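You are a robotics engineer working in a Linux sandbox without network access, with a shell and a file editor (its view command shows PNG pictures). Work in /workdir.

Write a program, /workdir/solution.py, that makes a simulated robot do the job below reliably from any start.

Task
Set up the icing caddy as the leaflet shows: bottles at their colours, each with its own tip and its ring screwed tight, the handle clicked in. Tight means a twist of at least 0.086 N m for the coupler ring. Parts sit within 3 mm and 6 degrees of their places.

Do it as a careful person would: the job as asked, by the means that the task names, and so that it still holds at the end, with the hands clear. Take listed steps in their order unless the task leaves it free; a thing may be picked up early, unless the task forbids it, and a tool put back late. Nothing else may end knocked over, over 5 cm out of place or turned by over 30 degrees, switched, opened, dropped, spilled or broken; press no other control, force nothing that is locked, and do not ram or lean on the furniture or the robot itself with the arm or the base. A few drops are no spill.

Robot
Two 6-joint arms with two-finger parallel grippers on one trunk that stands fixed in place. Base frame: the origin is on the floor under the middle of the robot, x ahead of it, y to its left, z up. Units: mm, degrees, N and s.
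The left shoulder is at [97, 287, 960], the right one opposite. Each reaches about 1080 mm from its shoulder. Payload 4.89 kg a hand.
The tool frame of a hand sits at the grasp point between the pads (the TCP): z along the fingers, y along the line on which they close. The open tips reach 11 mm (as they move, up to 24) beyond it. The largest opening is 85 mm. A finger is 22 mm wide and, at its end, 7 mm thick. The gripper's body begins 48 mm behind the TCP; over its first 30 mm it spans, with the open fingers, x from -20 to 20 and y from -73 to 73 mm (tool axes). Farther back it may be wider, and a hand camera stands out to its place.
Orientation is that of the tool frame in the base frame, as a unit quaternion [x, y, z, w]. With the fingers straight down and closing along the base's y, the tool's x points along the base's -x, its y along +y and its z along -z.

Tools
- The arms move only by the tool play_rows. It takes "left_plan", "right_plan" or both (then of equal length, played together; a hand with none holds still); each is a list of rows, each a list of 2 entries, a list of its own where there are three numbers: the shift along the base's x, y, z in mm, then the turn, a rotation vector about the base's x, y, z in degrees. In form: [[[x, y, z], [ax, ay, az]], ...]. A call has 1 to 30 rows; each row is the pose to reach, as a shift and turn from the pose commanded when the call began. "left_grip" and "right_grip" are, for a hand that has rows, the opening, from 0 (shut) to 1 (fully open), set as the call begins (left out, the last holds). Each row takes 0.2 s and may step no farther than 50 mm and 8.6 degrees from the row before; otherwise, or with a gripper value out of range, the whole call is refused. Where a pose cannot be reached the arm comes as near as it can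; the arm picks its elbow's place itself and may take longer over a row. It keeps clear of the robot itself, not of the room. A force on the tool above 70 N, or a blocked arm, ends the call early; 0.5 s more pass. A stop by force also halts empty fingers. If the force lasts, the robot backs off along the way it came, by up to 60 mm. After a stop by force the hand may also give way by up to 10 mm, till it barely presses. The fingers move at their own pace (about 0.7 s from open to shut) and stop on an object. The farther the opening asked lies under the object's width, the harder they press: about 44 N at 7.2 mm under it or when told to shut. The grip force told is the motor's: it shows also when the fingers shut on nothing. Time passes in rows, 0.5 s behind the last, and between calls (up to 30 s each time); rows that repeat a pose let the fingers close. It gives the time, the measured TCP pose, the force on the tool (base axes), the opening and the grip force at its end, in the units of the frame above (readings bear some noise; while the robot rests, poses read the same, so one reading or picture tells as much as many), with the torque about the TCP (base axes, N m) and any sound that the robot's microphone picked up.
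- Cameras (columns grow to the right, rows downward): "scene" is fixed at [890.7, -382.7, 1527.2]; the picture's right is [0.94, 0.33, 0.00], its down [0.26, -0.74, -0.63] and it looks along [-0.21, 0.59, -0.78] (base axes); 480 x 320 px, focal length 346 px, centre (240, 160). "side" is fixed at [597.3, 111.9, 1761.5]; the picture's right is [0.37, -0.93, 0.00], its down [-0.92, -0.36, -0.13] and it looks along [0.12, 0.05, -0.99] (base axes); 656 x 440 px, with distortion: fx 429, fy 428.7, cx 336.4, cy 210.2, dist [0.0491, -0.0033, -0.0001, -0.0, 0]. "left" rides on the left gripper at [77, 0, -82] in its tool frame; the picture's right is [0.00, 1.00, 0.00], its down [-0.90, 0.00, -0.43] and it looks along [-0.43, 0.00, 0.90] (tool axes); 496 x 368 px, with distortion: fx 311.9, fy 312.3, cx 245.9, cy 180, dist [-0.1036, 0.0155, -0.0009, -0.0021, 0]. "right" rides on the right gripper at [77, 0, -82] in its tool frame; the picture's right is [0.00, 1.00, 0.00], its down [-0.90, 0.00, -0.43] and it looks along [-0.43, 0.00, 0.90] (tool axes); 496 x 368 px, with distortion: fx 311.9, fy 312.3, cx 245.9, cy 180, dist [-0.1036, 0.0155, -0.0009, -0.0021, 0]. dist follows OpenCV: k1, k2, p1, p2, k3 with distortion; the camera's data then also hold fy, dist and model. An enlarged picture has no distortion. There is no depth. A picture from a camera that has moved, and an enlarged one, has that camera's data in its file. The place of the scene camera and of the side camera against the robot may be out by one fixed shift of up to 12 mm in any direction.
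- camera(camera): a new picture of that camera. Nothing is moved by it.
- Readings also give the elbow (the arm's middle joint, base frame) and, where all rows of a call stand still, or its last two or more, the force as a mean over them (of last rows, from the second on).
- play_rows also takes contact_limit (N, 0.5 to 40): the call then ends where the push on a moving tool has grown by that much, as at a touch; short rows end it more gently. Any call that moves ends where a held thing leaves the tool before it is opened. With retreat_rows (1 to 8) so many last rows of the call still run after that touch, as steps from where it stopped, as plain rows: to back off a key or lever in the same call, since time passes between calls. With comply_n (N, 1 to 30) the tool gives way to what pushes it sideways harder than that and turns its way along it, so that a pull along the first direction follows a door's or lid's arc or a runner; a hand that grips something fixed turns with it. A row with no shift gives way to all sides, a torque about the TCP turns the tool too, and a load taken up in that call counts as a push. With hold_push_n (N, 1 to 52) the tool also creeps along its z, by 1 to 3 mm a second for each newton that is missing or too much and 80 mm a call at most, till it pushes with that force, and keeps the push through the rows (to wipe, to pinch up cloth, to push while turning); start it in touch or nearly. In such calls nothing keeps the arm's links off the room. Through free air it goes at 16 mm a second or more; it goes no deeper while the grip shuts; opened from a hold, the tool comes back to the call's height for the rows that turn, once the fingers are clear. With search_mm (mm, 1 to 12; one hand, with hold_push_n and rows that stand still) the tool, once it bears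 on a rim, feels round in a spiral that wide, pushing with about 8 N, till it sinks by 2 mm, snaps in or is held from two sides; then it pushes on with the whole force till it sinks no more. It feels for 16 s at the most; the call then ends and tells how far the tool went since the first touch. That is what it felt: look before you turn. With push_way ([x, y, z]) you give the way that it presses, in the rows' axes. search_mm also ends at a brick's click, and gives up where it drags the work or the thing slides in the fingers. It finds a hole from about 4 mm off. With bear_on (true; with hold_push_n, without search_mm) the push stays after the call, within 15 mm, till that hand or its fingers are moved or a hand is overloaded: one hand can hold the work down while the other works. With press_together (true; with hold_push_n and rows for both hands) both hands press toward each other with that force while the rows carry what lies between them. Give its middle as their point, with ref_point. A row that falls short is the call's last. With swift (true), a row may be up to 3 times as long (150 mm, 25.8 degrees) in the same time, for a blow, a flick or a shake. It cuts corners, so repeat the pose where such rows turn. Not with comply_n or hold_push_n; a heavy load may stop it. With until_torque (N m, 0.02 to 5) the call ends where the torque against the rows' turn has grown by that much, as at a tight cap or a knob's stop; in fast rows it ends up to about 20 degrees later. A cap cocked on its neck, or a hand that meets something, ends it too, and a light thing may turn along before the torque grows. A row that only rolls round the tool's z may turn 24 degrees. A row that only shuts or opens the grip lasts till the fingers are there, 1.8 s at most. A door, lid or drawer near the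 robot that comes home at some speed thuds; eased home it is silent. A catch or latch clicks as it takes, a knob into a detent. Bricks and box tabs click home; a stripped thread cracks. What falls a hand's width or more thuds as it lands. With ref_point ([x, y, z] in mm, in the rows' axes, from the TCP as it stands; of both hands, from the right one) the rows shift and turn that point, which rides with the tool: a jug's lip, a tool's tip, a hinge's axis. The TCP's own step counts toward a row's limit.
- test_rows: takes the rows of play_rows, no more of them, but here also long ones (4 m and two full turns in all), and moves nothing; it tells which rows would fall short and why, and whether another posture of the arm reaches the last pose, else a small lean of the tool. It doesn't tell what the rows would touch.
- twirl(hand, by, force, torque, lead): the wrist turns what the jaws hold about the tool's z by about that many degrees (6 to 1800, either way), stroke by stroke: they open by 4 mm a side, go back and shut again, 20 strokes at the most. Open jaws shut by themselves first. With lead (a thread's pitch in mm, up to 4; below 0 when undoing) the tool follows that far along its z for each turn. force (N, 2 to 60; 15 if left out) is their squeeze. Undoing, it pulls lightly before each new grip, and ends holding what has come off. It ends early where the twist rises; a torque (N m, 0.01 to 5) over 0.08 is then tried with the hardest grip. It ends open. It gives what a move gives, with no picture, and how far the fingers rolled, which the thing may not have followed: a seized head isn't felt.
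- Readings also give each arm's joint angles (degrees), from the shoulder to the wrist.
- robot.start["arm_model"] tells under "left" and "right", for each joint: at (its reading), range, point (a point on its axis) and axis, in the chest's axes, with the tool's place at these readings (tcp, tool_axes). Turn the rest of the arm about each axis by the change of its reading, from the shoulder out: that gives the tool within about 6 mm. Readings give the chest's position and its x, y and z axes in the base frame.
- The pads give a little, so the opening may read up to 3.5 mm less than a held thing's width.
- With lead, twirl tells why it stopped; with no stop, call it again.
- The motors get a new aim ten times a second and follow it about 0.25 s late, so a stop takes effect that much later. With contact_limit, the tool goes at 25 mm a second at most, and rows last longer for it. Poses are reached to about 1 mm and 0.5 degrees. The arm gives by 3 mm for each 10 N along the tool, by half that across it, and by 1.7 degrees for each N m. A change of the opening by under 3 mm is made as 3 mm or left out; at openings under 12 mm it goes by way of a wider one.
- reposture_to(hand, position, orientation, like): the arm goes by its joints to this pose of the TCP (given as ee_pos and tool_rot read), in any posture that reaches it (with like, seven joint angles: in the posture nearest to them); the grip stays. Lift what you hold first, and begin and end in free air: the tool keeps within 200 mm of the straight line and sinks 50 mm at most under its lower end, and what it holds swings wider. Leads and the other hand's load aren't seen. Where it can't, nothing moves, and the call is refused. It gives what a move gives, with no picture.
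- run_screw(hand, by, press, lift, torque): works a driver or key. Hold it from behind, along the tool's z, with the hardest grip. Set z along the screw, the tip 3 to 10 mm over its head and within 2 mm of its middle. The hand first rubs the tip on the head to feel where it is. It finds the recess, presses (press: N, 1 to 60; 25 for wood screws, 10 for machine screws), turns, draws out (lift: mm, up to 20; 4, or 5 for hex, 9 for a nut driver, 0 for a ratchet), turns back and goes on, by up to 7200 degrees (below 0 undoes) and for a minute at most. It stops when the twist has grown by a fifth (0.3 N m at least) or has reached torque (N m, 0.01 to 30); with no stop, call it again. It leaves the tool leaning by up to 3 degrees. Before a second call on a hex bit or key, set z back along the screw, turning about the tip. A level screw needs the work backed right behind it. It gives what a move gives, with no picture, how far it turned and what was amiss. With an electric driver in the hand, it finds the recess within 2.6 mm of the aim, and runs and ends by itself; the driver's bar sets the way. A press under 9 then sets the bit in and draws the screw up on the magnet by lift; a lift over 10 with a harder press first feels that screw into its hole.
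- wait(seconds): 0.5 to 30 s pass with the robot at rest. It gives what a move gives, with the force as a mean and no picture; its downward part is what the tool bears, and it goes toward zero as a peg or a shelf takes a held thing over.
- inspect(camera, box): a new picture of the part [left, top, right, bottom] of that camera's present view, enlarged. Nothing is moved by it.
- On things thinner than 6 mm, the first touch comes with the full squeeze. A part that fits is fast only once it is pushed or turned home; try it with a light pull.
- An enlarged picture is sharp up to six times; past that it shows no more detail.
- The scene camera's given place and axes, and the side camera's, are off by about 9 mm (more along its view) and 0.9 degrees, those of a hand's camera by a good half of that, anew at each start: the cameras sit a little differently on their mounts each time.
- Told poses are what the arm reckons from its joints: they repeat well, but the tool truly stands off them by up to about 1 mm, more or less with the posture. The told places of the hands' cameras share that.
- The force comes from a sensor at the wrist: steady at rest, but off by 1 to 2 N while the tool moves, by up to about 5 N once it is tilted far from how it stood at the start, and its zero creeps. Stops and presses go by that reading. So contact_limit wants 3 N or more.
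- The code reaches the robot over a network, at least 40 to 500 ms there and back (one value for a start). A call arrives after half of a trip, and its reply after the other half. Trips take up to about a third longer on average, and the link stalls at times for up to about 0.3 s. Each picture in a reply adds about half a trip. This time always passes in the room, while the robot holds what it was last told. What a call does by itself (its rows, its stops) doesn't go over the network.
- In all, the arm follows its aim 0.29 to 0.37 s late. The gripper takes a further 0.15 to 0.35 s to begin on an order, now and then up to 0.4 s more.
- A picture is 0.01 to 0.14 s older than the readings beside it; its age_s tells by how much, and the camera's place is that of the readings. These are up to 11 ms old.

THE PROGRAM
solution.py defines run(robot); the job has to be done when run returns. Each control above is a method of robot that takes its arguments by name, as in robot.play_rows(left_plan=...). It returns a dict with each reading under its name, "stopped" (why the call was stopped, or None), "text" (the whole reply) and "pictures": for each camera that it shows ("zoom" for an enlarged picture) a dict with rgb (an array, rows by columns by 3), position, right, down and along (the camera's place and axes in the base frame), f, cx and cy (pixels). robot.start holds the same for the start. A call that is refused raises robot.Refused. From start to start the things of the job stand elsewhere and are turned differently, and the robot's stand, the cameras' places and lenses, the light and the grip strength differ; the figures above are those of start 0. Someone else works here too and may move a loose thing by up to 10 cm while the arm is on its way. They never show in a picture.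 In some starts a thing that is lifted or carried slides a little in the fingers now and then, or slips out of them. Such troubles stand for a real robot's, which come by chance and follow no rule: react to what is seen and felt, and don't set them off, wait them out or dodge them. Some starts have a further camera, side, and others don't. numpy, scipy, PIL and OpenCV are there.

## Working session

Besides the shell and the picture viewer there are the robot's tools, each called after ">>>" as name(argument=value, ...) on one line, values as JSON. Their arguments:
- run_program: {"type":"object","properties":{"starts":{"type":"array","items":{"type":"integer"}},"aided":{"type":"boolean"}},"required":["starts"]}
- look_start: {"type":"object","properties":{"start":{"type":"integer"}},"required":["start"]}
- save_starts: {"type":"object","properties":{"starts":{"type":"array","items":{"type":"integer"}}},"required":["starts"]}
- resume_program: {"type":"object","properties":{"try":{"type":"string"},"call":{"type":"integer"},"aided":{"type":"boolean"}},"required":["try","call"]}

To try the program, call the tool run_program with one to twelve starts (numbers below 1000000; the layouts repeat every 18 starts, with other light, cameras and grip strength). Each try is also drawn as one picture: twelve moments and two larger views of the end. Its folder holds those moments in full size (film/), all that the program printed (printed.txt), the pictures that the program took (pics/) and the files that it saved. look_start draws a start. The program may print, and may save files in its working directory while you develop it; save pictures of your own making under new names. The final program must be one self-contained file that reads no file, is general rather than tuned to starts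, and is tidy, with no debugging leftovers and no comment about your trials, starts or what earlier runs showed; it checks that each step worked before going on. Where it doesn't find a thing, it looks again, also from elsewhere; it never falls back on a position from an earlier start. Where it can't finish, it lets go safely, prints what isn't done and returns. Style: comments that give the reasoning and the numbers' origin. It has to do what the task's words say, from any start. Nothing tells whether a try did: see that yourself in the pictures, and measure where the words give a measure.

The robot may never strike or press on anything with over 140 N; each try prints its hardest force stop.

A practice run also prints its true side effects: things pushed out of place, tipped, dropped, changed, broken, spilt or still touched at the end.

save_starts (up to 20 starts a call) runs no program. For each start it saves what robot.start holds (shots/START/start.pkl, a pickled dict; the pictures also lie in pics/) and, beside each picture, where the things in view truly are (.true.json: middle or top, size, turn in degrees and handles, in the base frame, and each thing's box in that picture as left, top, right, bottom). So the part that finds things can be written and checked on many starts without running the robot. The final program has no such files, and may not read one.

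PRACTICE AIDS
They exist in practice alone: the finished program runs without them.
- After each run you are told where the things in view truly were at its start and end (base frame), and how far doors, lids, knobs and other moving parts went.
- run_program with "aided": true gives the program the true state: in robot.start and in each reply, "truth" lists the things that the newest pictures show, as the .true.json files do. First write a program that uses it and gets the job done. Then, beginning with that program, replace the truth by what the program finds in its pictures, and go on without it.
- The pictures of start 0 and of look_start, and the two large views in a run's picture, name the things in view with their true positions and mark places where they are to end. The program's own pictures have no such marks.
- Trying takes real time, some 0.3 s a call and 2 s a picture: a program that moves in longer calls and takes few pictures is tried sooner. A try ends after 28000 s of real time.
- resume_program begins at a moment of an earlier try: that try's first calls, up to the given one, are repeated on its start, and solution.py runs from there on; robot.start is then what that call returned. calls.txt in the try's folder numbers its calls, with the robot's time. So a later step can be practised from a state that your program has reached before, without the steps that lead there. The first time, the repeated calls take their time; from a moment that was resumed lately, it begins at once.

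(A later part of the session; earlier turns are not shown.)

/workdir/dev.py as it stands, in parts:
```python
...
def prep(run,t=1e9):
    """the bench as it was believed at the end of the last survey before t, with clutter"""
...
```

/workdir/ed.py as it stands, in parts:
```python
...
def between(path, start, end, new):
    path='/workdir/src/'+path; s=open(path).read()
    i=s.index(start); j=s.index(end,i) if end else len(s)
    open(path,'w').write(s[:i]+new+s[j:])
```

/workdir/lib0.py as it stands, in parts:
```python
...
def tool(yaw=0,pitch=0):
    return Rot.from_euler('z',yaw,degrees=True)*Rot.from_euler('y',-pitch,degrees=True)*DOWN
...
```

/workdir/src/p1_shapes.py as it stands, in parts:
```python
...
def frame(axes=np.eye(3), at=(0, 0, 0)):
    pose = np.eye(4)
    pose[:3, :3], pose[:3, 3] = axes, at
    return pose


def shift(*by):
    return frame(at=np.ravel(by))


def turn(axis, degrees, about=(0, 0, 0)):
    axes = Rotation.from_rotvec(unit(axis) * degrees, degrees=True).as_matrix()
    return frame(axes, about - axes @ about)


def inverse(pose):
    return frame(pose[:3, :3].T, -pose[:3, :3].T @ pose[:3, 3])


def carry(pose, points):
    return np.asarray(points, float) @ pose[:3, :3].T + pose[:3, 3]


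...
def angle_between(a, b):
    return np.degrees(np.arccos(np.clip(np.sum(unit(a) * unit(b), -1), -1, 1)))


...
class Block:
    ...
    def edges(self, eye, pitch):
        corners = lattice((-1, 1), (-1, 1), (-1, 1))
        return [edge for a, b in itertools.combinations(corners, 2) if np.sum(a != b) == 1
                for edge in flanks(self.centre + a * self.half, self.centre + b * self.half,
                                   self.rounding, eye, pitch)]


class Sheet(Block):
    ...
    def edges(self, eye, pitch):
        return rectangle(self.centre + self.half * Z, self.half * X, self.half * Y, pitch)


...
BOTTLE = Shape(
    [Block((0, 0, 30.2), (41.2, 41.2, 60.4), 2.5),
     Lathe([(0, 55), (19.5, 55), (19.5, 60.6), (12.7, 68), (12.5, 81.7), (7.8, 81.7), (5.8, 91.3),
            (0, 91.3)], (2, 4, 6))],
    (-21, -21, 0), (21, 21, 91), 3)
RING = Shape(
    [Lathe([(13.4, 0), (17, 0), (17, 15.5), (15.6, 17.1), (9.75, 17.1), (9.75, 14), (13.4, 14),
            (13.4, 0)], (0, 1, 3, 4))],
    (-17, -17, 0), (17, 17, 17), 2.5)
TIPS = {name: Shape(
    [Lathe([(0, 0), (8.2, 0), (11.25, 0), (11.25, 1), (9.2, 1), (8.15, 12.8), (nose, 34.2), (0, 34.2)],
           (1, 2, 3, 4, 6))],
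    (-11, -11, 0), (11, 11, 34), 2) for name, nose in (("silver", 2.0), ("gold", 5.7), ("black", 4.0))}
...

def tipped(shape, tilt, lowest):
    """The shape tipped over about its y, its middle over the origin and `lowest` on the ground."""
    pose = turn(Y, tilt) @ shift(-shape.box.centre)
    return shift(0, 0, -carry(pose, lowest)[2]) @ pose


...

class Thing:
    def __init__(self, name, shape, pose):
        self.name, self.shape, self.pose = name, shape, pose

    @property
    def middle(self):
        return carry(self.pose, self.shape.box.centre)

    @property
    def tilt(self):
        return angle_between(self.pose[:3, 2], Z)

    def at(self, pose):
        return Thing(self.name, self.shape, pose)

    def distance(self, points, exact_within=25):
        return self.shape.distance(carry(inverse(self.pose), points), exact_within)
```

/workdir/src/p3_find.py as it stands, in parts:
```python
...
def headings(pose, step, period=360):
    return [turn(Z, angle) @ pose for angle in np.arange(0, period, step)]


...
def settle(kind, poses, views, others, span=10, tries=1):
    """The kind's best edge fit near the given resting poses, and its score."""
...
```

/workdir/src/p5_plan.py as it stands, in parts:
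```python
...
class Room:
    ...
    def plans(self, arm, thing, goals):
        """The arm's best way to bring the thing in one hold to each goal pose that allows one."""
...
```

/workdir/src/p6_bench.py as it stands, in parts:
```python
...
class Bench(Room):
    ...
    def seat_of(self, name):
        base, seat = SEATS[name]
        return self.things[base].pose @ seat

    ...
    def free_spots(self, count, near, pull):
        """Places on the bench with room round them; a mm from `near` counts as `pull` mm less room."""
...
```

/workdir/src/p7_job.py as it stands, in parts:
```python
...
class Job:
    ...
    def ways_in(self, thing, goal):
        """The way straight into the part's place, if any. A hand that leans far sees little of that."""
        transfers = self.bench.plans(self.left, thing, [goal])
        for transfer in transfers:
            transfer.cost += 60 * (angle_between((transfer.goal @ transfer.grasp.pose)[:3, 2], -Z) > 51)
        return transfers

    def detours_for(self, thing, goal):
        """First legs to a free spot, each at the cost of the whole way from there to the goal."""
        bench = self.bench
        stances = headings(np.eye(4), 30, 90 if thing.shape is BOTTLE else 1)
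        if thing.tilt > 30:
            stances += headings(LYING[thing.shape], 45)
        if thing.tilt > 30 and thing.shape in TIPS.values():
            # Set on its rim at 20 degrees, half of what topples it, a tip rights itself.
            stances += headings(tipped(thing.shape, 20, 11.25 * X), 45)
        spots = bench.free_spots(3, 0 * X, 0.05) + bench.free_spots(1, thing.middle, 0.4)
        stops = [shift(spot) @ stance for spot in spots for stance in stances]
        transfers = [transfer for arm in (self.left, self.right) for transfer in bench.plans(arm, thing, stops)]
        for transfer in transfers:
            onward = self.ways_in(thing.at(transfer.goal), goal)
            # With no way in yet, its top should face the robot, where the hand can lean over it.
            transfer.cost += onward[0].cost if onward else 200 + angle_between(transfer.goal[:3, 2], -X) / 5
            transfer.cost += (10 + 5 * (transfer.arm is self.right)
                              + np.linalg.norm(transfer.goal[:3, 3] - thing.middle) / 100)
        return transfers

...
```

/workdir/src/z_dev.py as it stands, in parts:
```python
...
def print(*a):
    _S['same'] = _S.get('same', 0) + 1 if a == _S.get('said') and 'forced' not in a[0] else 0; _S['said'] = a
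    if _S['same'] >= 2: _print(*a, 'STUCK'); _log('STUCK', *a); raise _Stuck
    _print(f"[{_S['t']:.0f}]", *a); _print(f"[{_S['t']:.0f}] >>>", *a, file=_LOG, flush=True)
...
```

```bash
cd /workdir && python - <<'EOF'
from ed import *
between('p1_shapes.py','def tipped(','class Thing:','''def resting(shape, attitude):
    """The shape turned as in that pose, its middle over the origin and its lowest point on the ground."""
    pose = frame(attitude[:3, :3]) @ shift(-shape.box.centre)
    outline = carry(pose, shape.edges(carry(inverse(pose), 1e5 * Y))[0])
    return shift(0, 0, -outline[:, 2].min()) @ pose


def fallen_tip(shape):
    """A fallen tip lies on its flange and on its nose, or on its waist if that touches first."""
    flange, waist, nose = shape.solids[0].profile[[3, 5, 6]]
    slope = min((flange[0] - r) / (z - flange[1]) for r, z in (waist, nose))
    return resting(shape, turn(Y, 90 + np.degrees(np.arctan(slope))))


LYING = {BOTTLE: resting(BOTTLE, turn(Y, 90)), RING: resting(RING, turn(Y, 90)),
         **{shape: fallen_tip(shape) for shape in TIPS.values()}}
RING_FLIPPED = resting(RING, turn(Y, 180))


''')
between('p7_job.py','    def detours_for(','        for transfer in transfers:\n            onward','''    def stances_for(self, thing):
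        """The poses in which a detour may leave the part."""
        stances = headings(np.eye(4), 30, 90 if thing.shape is BOTTLE else 1)
        if thing.tilt > 30:
            stances += headings(LYING[thing.shape], 45)
        if thing.tilt > 30 and thing.shape in TIPS.values():
            # Set on its rim at 20 degrees, half of what topples it, a tip rights itself.
            stances += headings(resting(thing.shape, turn(Y, 20)), 45)
        return stances

    def detours_for(self, thing, goal):
        """First legs to a free spot, each at the cost of the whole way from there to the goal.

        A part that can't be turned into any stance is moved as it is, and left to settle.
        """
        bench = self.bench
        spots = bench.free_spots(3, 0 * X, 0.05) + bench.free_spots(1, thing.middle, 0.4)
        for stances in self.stances_for(thing), headings(resting(thing.shape, thing.pose), 90):
            stops = [shift(spot) @ stance for spot in spots for stance in stances]
            transfers = bench.plans(self.left, thing, stops) + bench.plans(self.right, thing, stops)
            if transfers:
                break
''')
EOF
cat > t_x.py <<'EOF'
from dev import *
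for s,p in LYING.items(): print(p[:3,3],end=' ')
print(RING_FLIPPED[:3,3])
name='gold tip'
V,job,b,W,ov=prep('024_start103',1250)
b.things=dict([v for v in V if name in v.things and v.things[name].tilt>160][-1].things)
def show(th,tag):
    b.things[th.name]=th; goal=b.seat_of(th.name); t0=time.time()
    T=job.ways_in(th,goal)
    if not T or T[0].cost>35: T+=job.detours_for(th,goal)
    if not T: print(tag,'none',th.middle,round(th.tilt)); return
    t=min(T,key=lambda t:t.cost)
    print(tag,th.middle.round(),t.arm.side,f"cost {t.cost:.0f} w {t.grasp.width} lean {angle_between(t.tool[:3,2],-Z):.0f} -> {angle_between((t.goal@t.grasp.pose)[:3,2],-Z):.0f} tilt {th.at(t.goal).tilt:.0f}",f'{time.time()-t0:.0f}s',flush=True)
th=b.things[name]; show(th,'nose at wall')
for fin in TIPS:
    show(Thing(name,TIPS[fin],shift(740,100,b.level)@resting(TIPS[fin],turn(Y,180))),'nose free '+fin)
cad=b.things['caddy'].pose; sh=th.shape
for x,y,z,hd in ((110,0,40,0),(110,10,40,90),(100,0,40,90),(33,0,40,90),(33,30,40,0),(0,54,0,0),(0,-54,0,0),(0,-58,0,90),(0,58,0,270)):
    show(Thing(name,sh,cad@shift(x,y,z)@turn(Z,hd)@LYING[sh]),f'tip {x} {y} {z} {hd}')
show(Thing(name,sh,cad@shift(33,0,40)),'tip between'); show(Thing(name,sh,cad@shift(33,28,40)),'tip between 2')
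del b.things[name]; name='blue ring'
for x,y,z,att in ((0,52,0,turn(X,80)),(0,-52,0,turn(X,80)),(0,60,0,np.eye(4)),(0,-60,0,turn(X,180)),(108,0,40,turn(X,180)),(0,54,0,turn(X,-50)),(33,0,62,turn(X,20)),(33,0,40,turn(Y,90))):
    show(Thing(name,RING,cad@shift(x,y,z)@resting(RING,att)),f'ring {x} {y} {z}')
EOF
python t_x.py
```

```text
[-45.5   0.   20.6] [-8.5  0.  17. ] [-16.44   0.    11.13] [-16.77   0.    11.26] [-16.61   0.    11.2 ] [-0.   0.  17.1]
nose at wall [885. 197. 757.] left cost 277 w 22 lean 9 -> 9 tilt 171 1s
nose free silver [740. 100. 756.] left cost 221 w 21 lean 51 -> 24 tilt 105 3s
nose free gold [740. 100. 756.] left cost 28 w 21 lean 45 -> 36 tilt 99 4s
nose free black [740. 100. 756.] left cost 29 w 21 lean 54 -> 24 tilt 102 4s
tip 110 0 40 0 [836. 310. 787.] left cost 36 w 17.5 lean 16 -> 64 tilt 20 4s
tip 110 10 40 90 [826. 310. 787.] left cost 38 w 34.0 lean 9 -> 20 tilt 99 3s
tip 100 0 40 90 [836. 300. 787.] left cost 44 w 34.0 lean 9 -> 20 tilt 99 3s
tip 33 0 40 90 [835. 233. 787.] left cost 52 w 34.0 lean 0 -> 0 tilt 99 3s
tip 33 30 40 0 none [805.42 232.65 787.23] 99
tip 0 54 0 0 [781. 200. 747.] left cost 42 w 34.0 lean 24 -> 20 tilt 99 4s
tip 0 -54 0 0 [889. 200. 747.] left cost 46 w 34.0 lean 12 -> 12 tilt 99 2s
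tip 0 -58 0 90 [893. 200. 747.] left cost 41 w 21 lean 0 -> 0 tilt 99 2s
tip 0 58 0 270 [777. 200. 747.] left cost 28 w 21 lean 12 -> 12 tilt 99 5s
tip between [835. 233. 796.] left cost 22 w 17.5 lean 0 -> 0 tilt 0 0s
tip between 2 [807. 233. 796.] left cost 24 w 17.5 lean 0 -> 0 tilt 0 0s
ring 0 52 0 [783. 200. 757.] left cost 33 w 33.8 lean 50 -> 40 tilt 90 2s
ring 0 -52 0 [887. 200. 757.] left cost 62 w 33.8 lean 8 -> 18 tilt 90 2s
ring 0 60 0 [775. 200. 747.] left cost 7 w 33.8 lean 12 -> 12 tilt 0 0s
ring 0 -60 0 [895. 200. 747.] left cost 242 w 33.8 lean 0 -> 0 tilt 180 1s
ring 108 0 40 [836. 308. 787.] left cost 236 w 33.8 lean 0 -> 0 tilt 180 1s
ring 0 54 0 [781. 200. 757.] left cost 12 w 33.8 lean 44 -> 6 tilt 0 0s
ring 33 0 62 none [835.42 232.61 814.56] 20
ring 33 0 40 [835. 233. 796.] left cost 40 w 33.8 lean 0 -> 0 tilt 90 2s
```

```bash
cd /workdir && ls && wc -l src/*.py && cat build.sh
```

```text
build.sh
data
dev.py
dm.py
dv.py
ed.py
lib0.py
log.txt
mkclose.py
mv.py
pics
runs
shots
slips.py
sol_023.py
solution.py
src
src_ctx3
src_ctx4
src_ctx5
st.py
start0
t_any.py
t_any2.py
t_cal.py
t_close.py
t_col.py
t_find.py
t_find2.py
t_hand.py
t_kin.py
t_m.py
t_mem.py
t_plan.py
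t_seat.py
t_show.py
t_stray.py
t_sv.py
t_tune1.py
t_tune2.py
t_tune3.py
t_tune4.py
t_vis.py
t_wide.py
t_x.py
tips.py
tools_montage.py
tune.py
v
   276 src/p1_shapes.py
   334 src/p2_view.py
   232 src/p3_find.py
   158 src/p4_arm.py
   279 src/p5_plan.py
   300 src/p6_bench.py
   334 src/p7_job.py
   137 src/z_dev.py
  2050 total
#!/bin/bash
# build.sh [final | "{'tip':1}"]
cd /workdir
python - "$1" <<'PY'
import glob,sys
parts=[open(f).read().strip('\n') for f in sorted(glob.glob('src/p*.py'))]
text='\n\n\n'.join(parts)+'\n'
if sys.argv[1]!='final': text+=open('src/z_dev.py').read().replace('{}#DROP',sys.argv[1] or '{}')
open('solution.py','w').write(text)
PY
python -c "import runpy; runpy.run_path('solution.py')" && wc -l solution.py
```

```bash
cd /workdir && cat src/p1_shapes.py
```

```text
import collections
import contextlib
import copy
import itertools

import cv2
import numpy as np
from scipy import ndimage
from scipy.spatial.distance import cdist
from scipy.spatial.transform import Rotation

X, Y, Z = np.eye(3)


# ---------------------------------------------------------------------------------------------
# Poses: 4 x 4 matrices, in mm and degrees
# ---------------------------------------------------------------------------------------------

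def unit(v):
    v = np.asarray(v, float)
    return v / np.maximum(np.linalg.norm(v, axis=-1, keepdims=True), 1e-9)


def frame(axes=np.eye(3), at=(0, 0, 0)):
    pose = np.eye(4)
    pose[:3, :3], pose[:3, 3] = axes, at
    return pose


def shift(*by):
    return frame(at=np.ravel(by))


def turn(axis, degrees, about=(0, 0, 0)):
    axes = Rotation.from_rotvec(unit(axis) * degrees, degrees=True).as_matrix()
    return frame(axes, about - axes @ about)


def inverse(pose):
    return frame(pose[:3, :3].T, -pose[:3, :3].T @ pose[:3, 3])


def carry(pose, points):
    return np.asarray(points, float) @ pose[:3, :3].T + pose[:3, 3]


def rotation_vector(pose):
    return Rotation.from_matrix(pose[:3, :3]).as_rotvec(degrees=True)


def angle_between(a, b):
    return np.degrees(np.arccos(np.clip(np.sum(unit(a) * unit(b), -1), -1, 1)))


def heading(v):
    return np.degrees(np.arctan2(v[1], v[0]))


def wrap(degrees, period=360):
    return (degrees + period / 2) % period - period / 2


def lattice(*ranges):
    return np.stack(np.meshgrid(*ranges, indexing="ij"), -1).reshape(-1, len(ranges)).astype(float)


# ---------------------------------------------------------------------------------------------
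# Shapes. A solid tells how far points are from it (for clearance and for what hides what) and
# which edges a camera at `eye` may see of it, as points with tangents.
# ---------------------------------------------------------------------------------------------

def line(a, b, pitch):
    """Points along an edge; its very ends are left out, where other edges meet it."""
    a, b = np.asarray(a, float), np.asarray(b, float)
    n = max(1, int(np.linalg.norm(b - a) / pitch))
    share = (np.arange(n) + 1) / (n + 1)
    return a + share[:, None] * (b - a), np.tile(unit(b - a), (n, 1))


def circle(centre, radius, pitch):
    angle = np.linspace(0, 2 * np.pi, max(10, int(2 * np.pi * radius / pitch)), endpoint=False)
    out = np.c_[np.cos(angle), np.sin(angle), 0 * angle]
    return centre + radius * out, np.cross(Z, out)


def rectangle(centre, half_u, half_v, pitch):
    corners = [np.add(centre, np.multiply(half_u, i) + np.multiply(half_v, j))
               for i, j in ((-1, -1), (1, -1), (1, 1), (-1, 1))]
    return [line(corners[k - 1], corners[k], pitch) for k in range(4)]


def flanks(a, b, radius, eye, pitch):
    """Both outlines of a round bar from a to b."""
    points, tangents = line(a, b, pitch)
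    side = radius * unit(np.cross(tangents, eye - points))
    return [(points + side, tangents), (points - side, tangents)] if radius else [(points, tangents)]


class Block:
    def __init__(self, centre, size, rounding=0.0):
        self.centre, self.rounding = np.array(centre, float), rounding
        self.half = np.array(size) / 2 - rounding

    def distance(self, points):
        q = np.abs(points - self.centre) - self.half
        return np.linalg.norm(np.maximum(q, 0), axis=-1) + np.minimum(q.max(-1), 0) - self.rounding

    def edges(self, eye, pitch):
        corners = lattice((-1, 1), (-1, 1), (-1, 1))
        return [edge for a, b in itertools.combinations(corners, 2) if np.sum(a != b) == 1
                for edge in flanks(self.centre + a * self.half, self.centre + b * self.half,
                                   self.rounding, eye, pitch)]


class Sheet(Block):
    """A block of which only the upper face is real; the depth stands for whatever props it up."""

    def edges(self, eye, pitch):
        return rectangle(self.centre + self.half * Z, self.half * X, self.half * Y, pitch)


class Bar:
    def __init__(self, a, b, radius):
        self.a, self.b, self.radius = np.array(a, float), np.array(b, float), radius

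    def distance(self, points):
        along = self.b - self.a
        share = np.clip((points - self.a) @ along / (along @ along), 0, 1)
        return np.linalg.norm(points - self.a - share[..., None] * along, axis=-1) - self.radius

    def edges(self, eye, pitch):
        return flanks(self.a, self.b, self.radius, eye, pitch)


class Lathe:
    """A profile of (radius, height) pairs turned about an axis; `rims` are its sharp circles."""

    def __init__(self, profile, rims, pose=np.eye(4)):
        self.profile, self.rims, self.pose = np.array(profile, float), rims, pose
        self.back = inverse(pose)

    def distance(self, points):
        local = carry(self.back, points)
        r, z = np.hypot(local[..., 0], local[..., 1]), local[..., 2]
        nearest, inside = np.full(r.shape, np.inf), np.zeros(r.shape, bool)
        for (r0, z0), (r1, z1) in zip(self.profile, self.profile[1:]):
            dr, dz = r1 - r0, z1 - z0
            share = np.clip(((r - r0) * dr + (z - z0) * dz) / (dr * dr + dz * dz), 0, 1)
            nearest = np.minimum(nearest, (r - r0 - share * dr) ** 2 + (z - z0 - share * dz) ** 2)
            if dz:
                inside ^= ((z0 > z) != (z1 > z)) & (r < r0 + (z - z0) * dr / dz)
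        return np.where(inside, -1, 1) * np.sqrt(nearest)

    def edges(self, eye, pitch):
        eye = carry(self.back, eye)
        found = [circle(z * Z, r, pitch) for r, z in self.profile[list(self.rims)]]
        for (r0, z0), (r1, z1) in zip(self.profile, self.profile[1:]):
            if z1 - z0 < 3:
                continue
            # A cone's outline lies where its normal is square to the line of sight.
            cosine = (r0 + (r1 - r0) / (z1 - z0) * (eye[2] - z0)) / max(np.hypot(*eye[:2]), 1e-6)
            if abs(cosine) < 0.9:
                for angle in np.arctan2(eye[1], eye[0]) + np.arccos(cosine) * np.array([-1, 1]):
                    out = np.array([np.cos(angle), np.sin(angle), 0])
                    found.append(line(r0 * out + z0 * Z, r1 * out + z1 * Z, pitch))
        return [(carry(self.pose, p), t @ self.pose[:3, :3].T) for p, t in found]


class Shape:
    """Solids, drawn edges (`marks`) and, as `bounds`, the corners of a box round it all."""

    def __init__(self, solids, low, high, pitch, marks=()):
        self.solids, self.pitch, self.marks = solids, pitch, list(marks)
        self.box = Block(np.add(low, high) / 2, np.subtract(high, low))
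        self.bounds = lattice(*zip(low, high))

    def distance(self, points, exact_within=25):
        result = self.box.distance(points)
        near = result < exact_within
        if near.any() and self.solids:
            result[near] = np.min([solid.distance(points[near]) for solid in self.solids], 0)
        return result

    def edges(self, eye):
        found = self.marks + [edge for solid in self.solids for edge in solid.edges(eye, self.pitch)]
        return np.vstack([p for p, _ in found]), np.vstack([t for _, t in found])


# The parts' dimensions, as measured on them. Each frame has its origin under the part's middle.
POCKET_X = {"pink": 66.0, "green": 0.0, "blue": -66.0}  # caddy: x along it, y to the colour labels
CADDY_TOP, POCKET_FLOOR, LABEL_Y = 40.0, 12.0, 33.0
LEG_X, LEG_DEPTH = 113.0, 20.0      # the handle's legs and the caddy's holes for them
GRIP_Z, REST_FLOOR = 140.0, 4.0     # the wooden grip over the legs' ends; the ends in the rest
BODY_TOP, NECK_TOP, BOTTLE_TOP = 60.0, 82.0, 91.0
TIP_HEIGHT, RING_HEIGHT, RACK_TOP = 34.0, 17.0, 10.0
RING_STARTS, RING_HOME = 75.0, 69.0  # the ring's lower edge on the bottle: two turns apart
THREAD_PITCH = 3.0
TIP_OF = {"pink": "silver", "green": "gold", "blue": "black"}  # the leaflet's step 3

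CADDY = Shape(
    [Block((0, 0, 22), (260, 84, 35))], (-130, -42, 0), (130, 42, 40), 5,
    [edge for x in POCKET_X.values()
     for edge in rectangle((x, LABEL_Y, 40.3), 20.1 * X, 6.6 * Y, 3)
     + rectangle((x, 42.1, 22.8), 20.2 * X, 9.9 * Z, 4)])
CADDY_OPENINGS = Shape(  # too faint to fit the caddy by, but not to be taken for a part
    [], (-130, -42, 0), (130, 42, 40), 4,
    [edge for x in POCKET_X.values() for edge in rectangle((x, 0, CADDY_TOP), 23 * X, 23 * Y, 4)]
    + [circle((x, 0, CADDY_TOP), 5, 3) for x in (-LEG_X, LEG_X)])
BOTTLE = Shape(
    [Block((0, 0, 30.2), (41.2, 41.2, 60.4), 2.5),
     Lathe([(0, 55), (19.5, 55), (19.5, 60.6), (12.7, 68), (12.5, 81.7), (7.8, 81.7), (5.8, 91.3),
            (0, 91.3)], (2, 4, 6))],
    (-21, -21, 0), (21, 21, 91), 3)
RING = Shape(
    [Lathe([(13.4, 0), (17, 0), (17, 15.5), (15.6, 17.1), (9.75, 17.1), (9.75, 14), (13.4, 14),
            (13.4, 0)], (0, 1, 3, 4))],
    (-17, -17, 0), (17, 17, 17), 2.5)
TIPS = {name: Shape(
    [Lathe([(0, 0), (8.2, 0), (11.25, 0), (11.25, 1), (9.2, 1), (8.15, 12.8), (nose, 34.2), (0, 34.2)],
           (1, 2, 3, 4, 6))],
    (-11, -11, 0), (11, 11, 34), 2) for name, nose in (("silver", 2.0), ("gold", 5.7), ("black", 4.0))}
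RACK = Shape(
    [Block((0, 0, 5), (150, 47.4, 10), 2.3)]
    + [Lathe([(0, 9), (6.6, 9), (4.5, 22), (0, 22)], (2,), shift(x, 0, 0)) for x in (-50, 0, 50)],
    (-75, -24, 0), (75, 24, 22), 4)
REST = Shape([Block((0, 0, 16.5), (270.4, 50.4, 33))], (-135, -25, 0), (135, 25, 34), 6)
LEAFLET = Shape([Sheet((0, 0, -20), (421, 300, 40))], (-210, -150, -40), (210, 150, 0), 10)
LEAFLET_STANCE = shift(0, 0, 4) @ turn(X, 60.2) @ shift(0, 150, 0)  # it leans back from its lower edge
HANDLE = Shape(
    [Lathe([(0, -50), (9.5, -50), (10.9, -48), (10.9, 48), (9.5, 50), (0, 50)], (1, 4),
           shift(0, 0, GRIP_Z) @ turn(Y, 90)),
     Bar((-97, 0, GRIP_Z), (97, 0, GRIP_Z), 4)]
    + [Bar((s * x0, 0, z0), (s * x1, 0, z1), 4) for s in (-1, 1)
       for x0, z0, x1, z1 in ((LEG_X, 4, LEG_X, 123), (LEG_X, 123, 108, 135), (108, 135, 97, GRIP_Z))],
    (-118, -11, 0), (118, 11, 151), 5)


def resting(shape, attitude):
    """The shape turned as in that pose, its middle over the origin and its lowest point on the ground."""
    pose = frame(attitude[:3, :3]) @ shift(-shape.box.centre)
    outline = carry(pose, shape.edges(carry(inverse(pose), 1e5 * Y))[0])
    return shift(0, 0, -outline[:, 2].min()) @ pose


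def fallen_tip(shape):
    """A fallen tip lies on its flange and on its nose, or on its waist if that touches first."""
    flange, waist, nose = shape.solids[0].profile[[3, 5, 6]]
    slope = min((flange[0] - r) / (z - flange[1]) for r, z in (waist, nose))
    return resting(shape, turn(Y, 90 + np.degrees(np.arctan(slope))))


LYING = {BOTTLE: resting(BOTTLE, turn(Y, 90)), RING: resting(RING, turn(Y, 90)),
         **{shape: fallen_tip(shape) for shape in TIPS.values()}}
RING_FLIPPED = resting(RING, turn(Y, 180))


class Thing:
    def __init__(self, name, shape, pose):
        self.name, self.shape, self.pose = name, shape, pose

    @property
    def middle(self):
        return carry(self.pose, self.shape.box.centre)

    @property
    def tilt(self):
        return angle_between(self.pose[:3, 2], Z)

    def at(self, pose):
        return Thing(self.name, self.shape, pose)

    def distance(self, points, exact_within=25):
        return self.shape.distance(carry(inverse(self.pose), points), exact_within)
```

```bash
cd /workdir && cat src/p2_view.py
```

```text
# ---------------------------------------------------------------------------------------------
# The hand and its camera (tool frame)
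# ---------------------------------------------------------------------------------------------

CAMERA_TILT = 25.5  # the camera looks this far from the tool's z, towards the fingers
NOMINAL_MOUNT = shift(77, 0, -82) @ turn(Y, -CAMERA_TILT) @ turn(Z, 90)


def finger_reach(opening):
    """How far the fingers' ends lie beyond the TCP; they swing forward as they shut."""
    return np.interp(opening, (0, 20, 34, 45, 60, 85), (23.8, 24.1, 23.1, 21.8, 19.0, 10.8))


def finger_parts(opening):
    """Corners of each finger's pad, of the metal behind it and of its links."""
    inner, end = opening / 2, finger_reach(opening)
    pad = lattice((-11, 11), (inner, inner + 7), (end - 38, end))
    back = lattice((-8, 8), (inner + 7, inner + 14), (end - 40, end - 8))
    links = np.vstack([lattice((-19, 19), (inner + 1, inner + 16), (end - 37,)),
                       lattice((-15, 15), (inner + 32,), (end - 44,)),
                       lattice((-19, 19), (8, 68), (-72,))])
    return [part * (1, side, 1) for part in (pad, back, links) for side in (-1, 1)]


def pad_edges(side):
    """The clear edges of a fully open finger's pad: of its light flank and of its dark face."""
    corners = np.array([(10.1, 50.0, -26), (10.1, 50.0, 9.1), (10.1, 43.1, 9.1), (10.1, 44.8, -26),
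                        (10.1, 44.8, 9.1), (5.0, 43.1, 12.0), (-11.7, 43.1, 12.0), (-11.7, 43.1, -24)])
    corners *= (1, side, 1)
    return [line(corners[a], corners[b], 1.2) for a, b in ((0, 1), (1, 2), (3, 4), (5, 6), (6, 7))]


OPEN_PADS = Thing("pads", Shape([], (0, 0, 0), (0, 0, 0), 1, pad_edges(-1) + pad_edges(1)), np.eye(4))


class Eye:
    """What is learnt about one hand's camera: how it sits, and the bench's grey in its pictures."""

    def __init__(self):
        self.mount, self.grey, self.calibrated = NOMINAL_MOUNT, None, False


class View:
    """One picture from a hand, with the tool's pose and opening as it was taken."""

    def __init__(self, picture, tool, opening, eye):
        self.picture, self.rgb = picture, picture["rgb"]
        self.tool, self.opening, self.eye = tool, opening, eye
        self.focal = np.array([picture["f"], picture.get("fy", picture["f"])])
        self.centre = np.array([picture["cx"], picture["cy"]]) - 0.5  # pixel 0 spans 0 to 1
        self.dist = picture.get("dist")
        self.size = np.array(self.rgb.shape[1::-1])
        self.cache, self.narrowed = {}, None

    def without(self, things, edges_of=()):
        """The same picture with things, or only their edges, masked out, to see what else is there."""
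        other, mask = copy.copy(self), self.room_mask().copy()
        for thing in things:
            edges = thing.shape.edges(carry(inverse(thing.pose), self.pose[:3, 3]))[0]
            hull = self.hull(carry(thing.pose, edges))
            cv2.polylines(cv2.fillConvexPoly(mask, hull, 0), [hull], True, 0, 7)
        for thing in edges_of:
            for pixel in self.project(seen_edges(thing, self, edges_of)[0]).round().astype(int):
                cv2.circle(mask, pixel, 4, 0, -1)
        other.narrowed, other.cache = mask, collections.ChainMap({}, self.cache)
        return other

    @property
    def pose(self):
        return self.tool @ self.eye.mount

    def project(self, points, pose=None):
        local = carry(inverse(self.pose if pose is None else pose), points)
        xy = local[..., :2] / np.maximum(local[..., 2:], 1.0)
        if self.dist is not None:
            k1, k2, p1, p2, k3 = self.dist
            x, y = xy[..., 0], xy[..., 1]
            r2 = np.minimum(x * x + y * y, 2.0)  # the polynomial holds only inside the picture
            radial = 1 + r2 * (k1 + r2 * (k2 + r2 * k3))
            xy = np.stack([x * radial + 2 * p1 * x * y + p2 * (r2 + 2 * x * x),
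                           y * radial + p1 * (r2 + 2 * y * y) + 2 * p2 * x * y], -1)
        return xy * self.focal + self.centre

    def pixels_per_mm(self, point):
        return self.focal[0] / max(carry(inverse(self.pose), point)[2], 20.0)

    def cached(self, key, make):
        if key not in self.cache:
            self.cache[key] = make()
        return self.cache[key]

    def room_mask(self):
        """1 where the picture shows the room, 0 on the hand's own fingers and along the border."""
        def make():
            mask = np.ones(self.rgb.shape[:2], np.uint8)
            for part in [] if self.opening is None else finger_parts(self.opening):
                between = np.vstack([part * s + part[k] * (1 - s)
                                     for k in range(len(part)) for s in (0.33, 1)])
                cv2.fillConvexPoly(mask, self.hull(carry(self.tool, between)), 0)
            margin = int(0.8 * self.pixels_per_mm(self.tool[:3, 3])) + 1
            return cv2.erode(mask, np.ones((2 * margin + 1,) * 2, np.uint8), borderValue=0)
        return self.cached(("room", self.eye.calibrated), make)

    def mask(self):
        return self.room_mask() if self.narrowed is None else self.narrowed

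    def hull(self, points):
        return cv2.convexHull(self.project(points).clip(-5000, 5000).astype(np.int32))

    def shows(self, pixels):
        return sample(self.mask(), pixels) > 0

    def colour(self):
        """The picture in units of the bench's grey, which takes out brightness and colour cast."""
        return self.cached("colour", lambda: self.blurred(0.7))

    def blurred(self, blur):
        return cv2.GaussianBlur((self.rgb / self.eye.grey).astype("f4"), (0, 0), blur)

    def looks(self, name):
        """How much, from 0 to 1, each pixel looks like the named colour."""
        key = ("looks", name, name in ("busy", "calm") and self.narrowed is not None)
        return self.cached(key, lambda: colour_class(self, name).astype("f4"))

    def slopes(self, blur):
        """The colour gradient's products (xx, xy, yy), scaled so that a step reads as its height."""
        def make():
            image = np.sqrt(self.blurred(blur)) * float(2.5 * np.hypot(blur, 0.8))
            gx, gy = (cv2.Sobel(image, -1, i, 1 - i) / 8 for i in (1, 0))
            products = np.dstack([(gx * gx).sum(2), (gx * gy).sum(2), (gy * gy).sum(2)])
            return products * self.room_mask()[..., None]
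        return self.cached(("slopes", blur), make)


def ramp(values, none, full):
    return np.clip((values - none) / (full - none), 0, 1)


HUES = {"pink": -32, "green": 114, "blue": -155, "wood": 38, "gold": 48}  # measured on the parts


def colour_class(view, name):
    """Hue and saturation are taken from logarithms, where shade doesn't change them.

    Against the bench (brightness 0.8 to 1.4), white parts measure 1.5 to 2.7 and the black tip
    about 0.4. Coloured parts have a saturation of 0.3 to 1.1, grey ones of less than 0.15.
    """
    image = view.colour()
    red, green, blue = np.moveaxis(np.log(image + 0.01), -1, 0)
    bright, coloured = image.max(2), ramp(np.ptp([red, green, blue], axis=0), 0.16, 0.32)
    if name in HUES:
        hue = np.degrees(np.arctan2((green - blue) * 0.866, red - (green + blue) / 2))
        return coloured * ramp(abs(wrap(hue - HUES[name])), 32, 18) * ramp(bright, 0.3, 0.5)
    if name in ("busy", "calm"):  # the silver tip mirrors the bench; only its sharp detail shows it
        xx, _, yy = np.moveaxis(view.slopes(1.0), -1, 0)
        busy = ramp(cv2.GaussianBlur(np.sqrt(xx + yy).clip(0, 0.4) * view.mask(), (0, 0), 2.5), 0.05, 0.2)
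        return busy if name == "busy" else 1 - busy
    white = (1 - coloured) * ramp(bright, 1.3, 1.6)
    return {"white": white, "not white": 1 - white, "colourless": 1 - coloured, "black": ramp(bright, 0.65, 0.45),
            "silver": (1 - coloured) * ramp(bright, 0.3, 0.5) * ramp(bright, 2.1, 1.5),
            "clutter": np.maximum(ramp(bright, 1.6, 1.8), coloured * ramp(bright, 0.6, 0.8))}[name]


def sample(image, pixels):
    """The image's values at any array of pixel positions; 0 outside it."""
    flat = np.asarray(pixels, "f4").reshape(-1, 2).clip(-9, 9000)
    rows = np.resize(flat, (len(flat) // 1024 + 1, 1024, 2))  # remap wants a picture-like array
    values = cv2.remap(image, rows, None, cv2.INTER_LINEAR).reshape((-1,) + image.shape[2:])
    return values[:len(flat)].reshape(np.shape(pixels)[:-1] + image.shape[2:])


# ---------------------------------------------------------------------------------------------
# Fitting a shape's edges to pictures
# ---------------------------------------------------------------------------------------------

SIGHT_STEPS = np.cumsum(np.linspace(0.8, 14, 22))  # finer near the edge, out to 160 mm


def hidden(points, eye, things):
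    """Which points the things hide from a camera at `eye`."""
    way = points[:, None] + SIGHT_STEPS[:, None] * unit(eye - points)[:, None]
    result = np.zeros(len(points), bool)
    if len(points):
        low, high = way.min((0, 1)), way.max((0, 1))
        for thing in things:
            corners = carry(thing.pose, thing.shape.bounds)
            if np.all(corners.min(0) < high) and np.all(corners.max(0) > low):
                result |= (thing.distance(way, 0) < -0.2).any(1)
    return result


def seen_edges(thing, view, others=()):
    """The thing's edge points that the view should show, and their normals in the picture."""
    eye = view.pose[:3, 3]
    points, tangents = thing.shape.edges(carry(inverse(thing.pose), eye))
    points, tangents = carry(thing.pose, points), tangents @ thing.pose[:3, :3].T
    pixels = view.project(points)
    along = view.project(points + 0.1 * tangents) - pixels
    keep = view.shows(pixels)
    keep[keep] = ~hidden(points[keep], eye, [thing, *others])
    return points[keep], unit(along[keep])[:, ::-1] * (1, -1)


def edge_evidence(view, pixels, normals, blur):
    """Near 1 on a clear edge of that direction, 0 on a plain surface, below 0 across an edge."""
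    xx, xy, yy = np.moveaxis(sample(view.slopes(blur), pixels), -1, 0)
    across = xx * normals[:, 0] ** 2 + 2 * xy * normals[:, 0] * normals[:, 1] + yy * normals[:, 1] ** 2
    across, along = np.sqrt(np.maximum(across, 0)), np.sqrt(np.maximum(xx + yy - across, 0))
    grain = max(0.08 / blur, 0.04)  # a few times what plain bench shows at that blur
    return (across - along) / (across + along + grain)


def matches(thing, views, others, offsets, slack):
    """Mean edge evidence for the thing at each of the offsets, give or take `slack` mm."""
    total, count = np.zeros(len(offsets)), 10.0  # a few edge points alone are not to convince
    for view in views:
        points, normals = seen_edges(thing, view, others)
        if len(points):
            scale = view.pixels_per_mm(thing.middle)
            blur = 1.5 ** round(np.log(max(1.0, slack * scale)) / np.log(1.5))
            # Points that crowd together, as on a rim seen edge on, share one vote.
            flat = view.project(points) / (scale * thing.shape.pitch)
            votes = 1 / np.exp(-2 * cdist(flat, flat, "sqeuclidean")).sum(1)
            total += edge_evidence(view, view.project(points + offsets[:, None]), normals, blur) @ votes
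            count += votes.sum()
    return total / count


def match(thing, views, others=()):
    return matches(thing, views, others, np.zeros((1, 3)), 0.4)[0]


def nearest_edges(view, pixels, normals, reach):
    """For each pixel, the way along its normal to the likeliest edge, and that edge's weight."""
    steps = np.arange(-np.ceil(reach) - 2, np.ceil(reach) + 2.1, 0.5)
    across = pixels[:, None] + steps[:, None] * normals[:, None]
    aside = normals[:, None, ::-1] * (1.5, -1.5)
    profile = sum(sample(view.colour(), across + k * aside) for k in (-1, 0, 1)) / 3
    slope = np.linalg.norm(profile[:, 4:] - profile[:, :-4], axis=-1)
    slope *= view.shows(across)[:, 2:-2]
    steps = steps[2:-2]
    inner = slope[:, 1:-1]
    peaks = np.sqrt(inner) * (inner >= slope[:, :-2]) * (inner > slope[:, 2:])
    k = 1 + np.argmax(peaks * np.exp(-(steps[1:-1] / reach) ** 2), 1)
    before, top, after = (slope[np.arange(len(k)), k + d] for d in (-1, 0, 1))
    between = np.clip(0.5 * (after - before) / np.maximum(2 * top - before - after, 1e-6), -1, 1)
    return steps[k] + 0.5 * between, peaks.any(1) * top ** 2 / (top ** 2 + 0.08 ** 2)


def nudge(pose, ways, amounts, pivot):
    """The pose moved along and turned about axes: `ways` holds (is it a turn, axis) pairs."""
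    for (turns, axis), amount in zip(ways, amounts):
        pose = (turn(axis, amount, pivot) if turns else shift(amount * axis)) @ pose
    return pose


SLIDE = [(False, X), (False, Y)]
SWIVEL = SLIDE + [(True, Z)]
RISE = [(False, Z)]
TILT = [(True, X), (True, Y)]
ANY_WAY = SWIVEL + RISE + TILT


def edge_equations(thing, view, ways, mount_ways, others, within):
    """Per edge point: how it moves with each way, how far the picture's edge is, and a weight."""
    points, normals = seen_edges(thing, view, others)
    if not len(points):
        return np.zeros((0, len(ways) + len(mount_ways) + 2))
    pixels = view.project(points)
    reach = max(within * view.pixels_per_mm(thing.middle), 1.5)
    miss, weight = nearest_edges(view, pixels, normals, reach)
    moved = [view.project(carry(nudge(np.eye(4), [way], [0.01], thing.middle), points)) for way in ways]
    moved += [view.project(points, view.pose @ nudge(np.eye(4), [way], [0.01], 0 * Z))
              for way in mount_ways]
    rates = [((m - pixels) * normals).sum(1) / 0.01 for m in moved]
    return np.column_stack([np.array(rates + [miss]).T / reach, weight])


def solve_robustly(equations):
    """Least squares with Cauchy weights, so that stray edges lose their say."""
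    rates, misses, weights = equations[:, :-2], equations[:, -2], equations[:, -1]
    step = np.zeros(rates.shape[1])
    for _ in range(5):
        w = weights / (1 + ((misses - rates @ step) / 0.35) ** 2)
        step = np.linalg.solve(rates.T @ (w[:, None] * rates) + 0.02 * np.eye(len(step)),
                               rates.T @ (w * misses))
    return step


def fit(thing, views, ways, others=(), reach=3.0):
    """The thing moved, in the given ways, until its edges lie on the pictures' edges.

    Edges are sought within `reach` mm, then ever nearer.
    """
    for within in np.geomspace(reach, 0.6, 7):
        step = solve_robustly(np.vstack([edge_equations(thing, view, ways, [], others, within)
                                         for view in views]))
        thing = thing.at(nudge(thing.pose, ways, step, thing.middle))
    return thing


def finger_gauge(views):
    """A picture of the open fingers alone, in the tool's frame: the room blurs away in the median."""
    alone = dict(views[0].picture, rgb=np.median([view.rgb for view in views], 0))
    return View(alone, np.eye(4), None, views[0].eye)


def calibrate_on_fingers(views):
    """Shifts the camera's mount till the pads are where the pictures show them."""
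    pads, gauge, eye = OPEN_PADS, finger_gauge(views), views[0].eye
    offsets = lattice(*[np.arange(-18, 18.1, 1.5)] * 3)  # thrice the error that the mount may have
    seen = pads.at(shift(offsets[np.argmax(matches(pads, [gauge], (), offsets, slack=0.8))]))
    seen = fit(seen, [gauge], SLIDE + RISE, reach=1.5)
    eye.mount, eye.calibrated = inverse(seen.pose) @ eye.mount, True
    return match(pads, [gauge])


def calibrate_on_thing(thing, views, gauge_views, others=()):
    """Solves for the whole mount and an upright thing's pose together; returns the thing.

    The pads fix where the camera is; the thing, seen from well-turned poses, fixes how it is turned.
    """
    pads, gauge, ways = OPEN_PADS, finger_gauge(gauge_views), SWIVEL + RISE
    for within in np.geomspace(4, 0.6, 9):
        on_pads = edge_equations(pads, gauge, ways, ANY_WAY, (), min(within, 1))
        on_pads[:, :len(ways)] = 0
        step = solve_robustly(np.vstack(
            [on_pads] + [edge_equations(thing, view, ways, ANY_WAY, others, within) for view in views]))
        thing = thing.at(nudge(thing.pose, ways, step[:len(ways)], thing.middle))
        gauge.eye.mount = gauge.eye.mount @ nudge(np.eye(4), ANY_WAY, step[len(ways):], 0 * Z)
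    return thing
```

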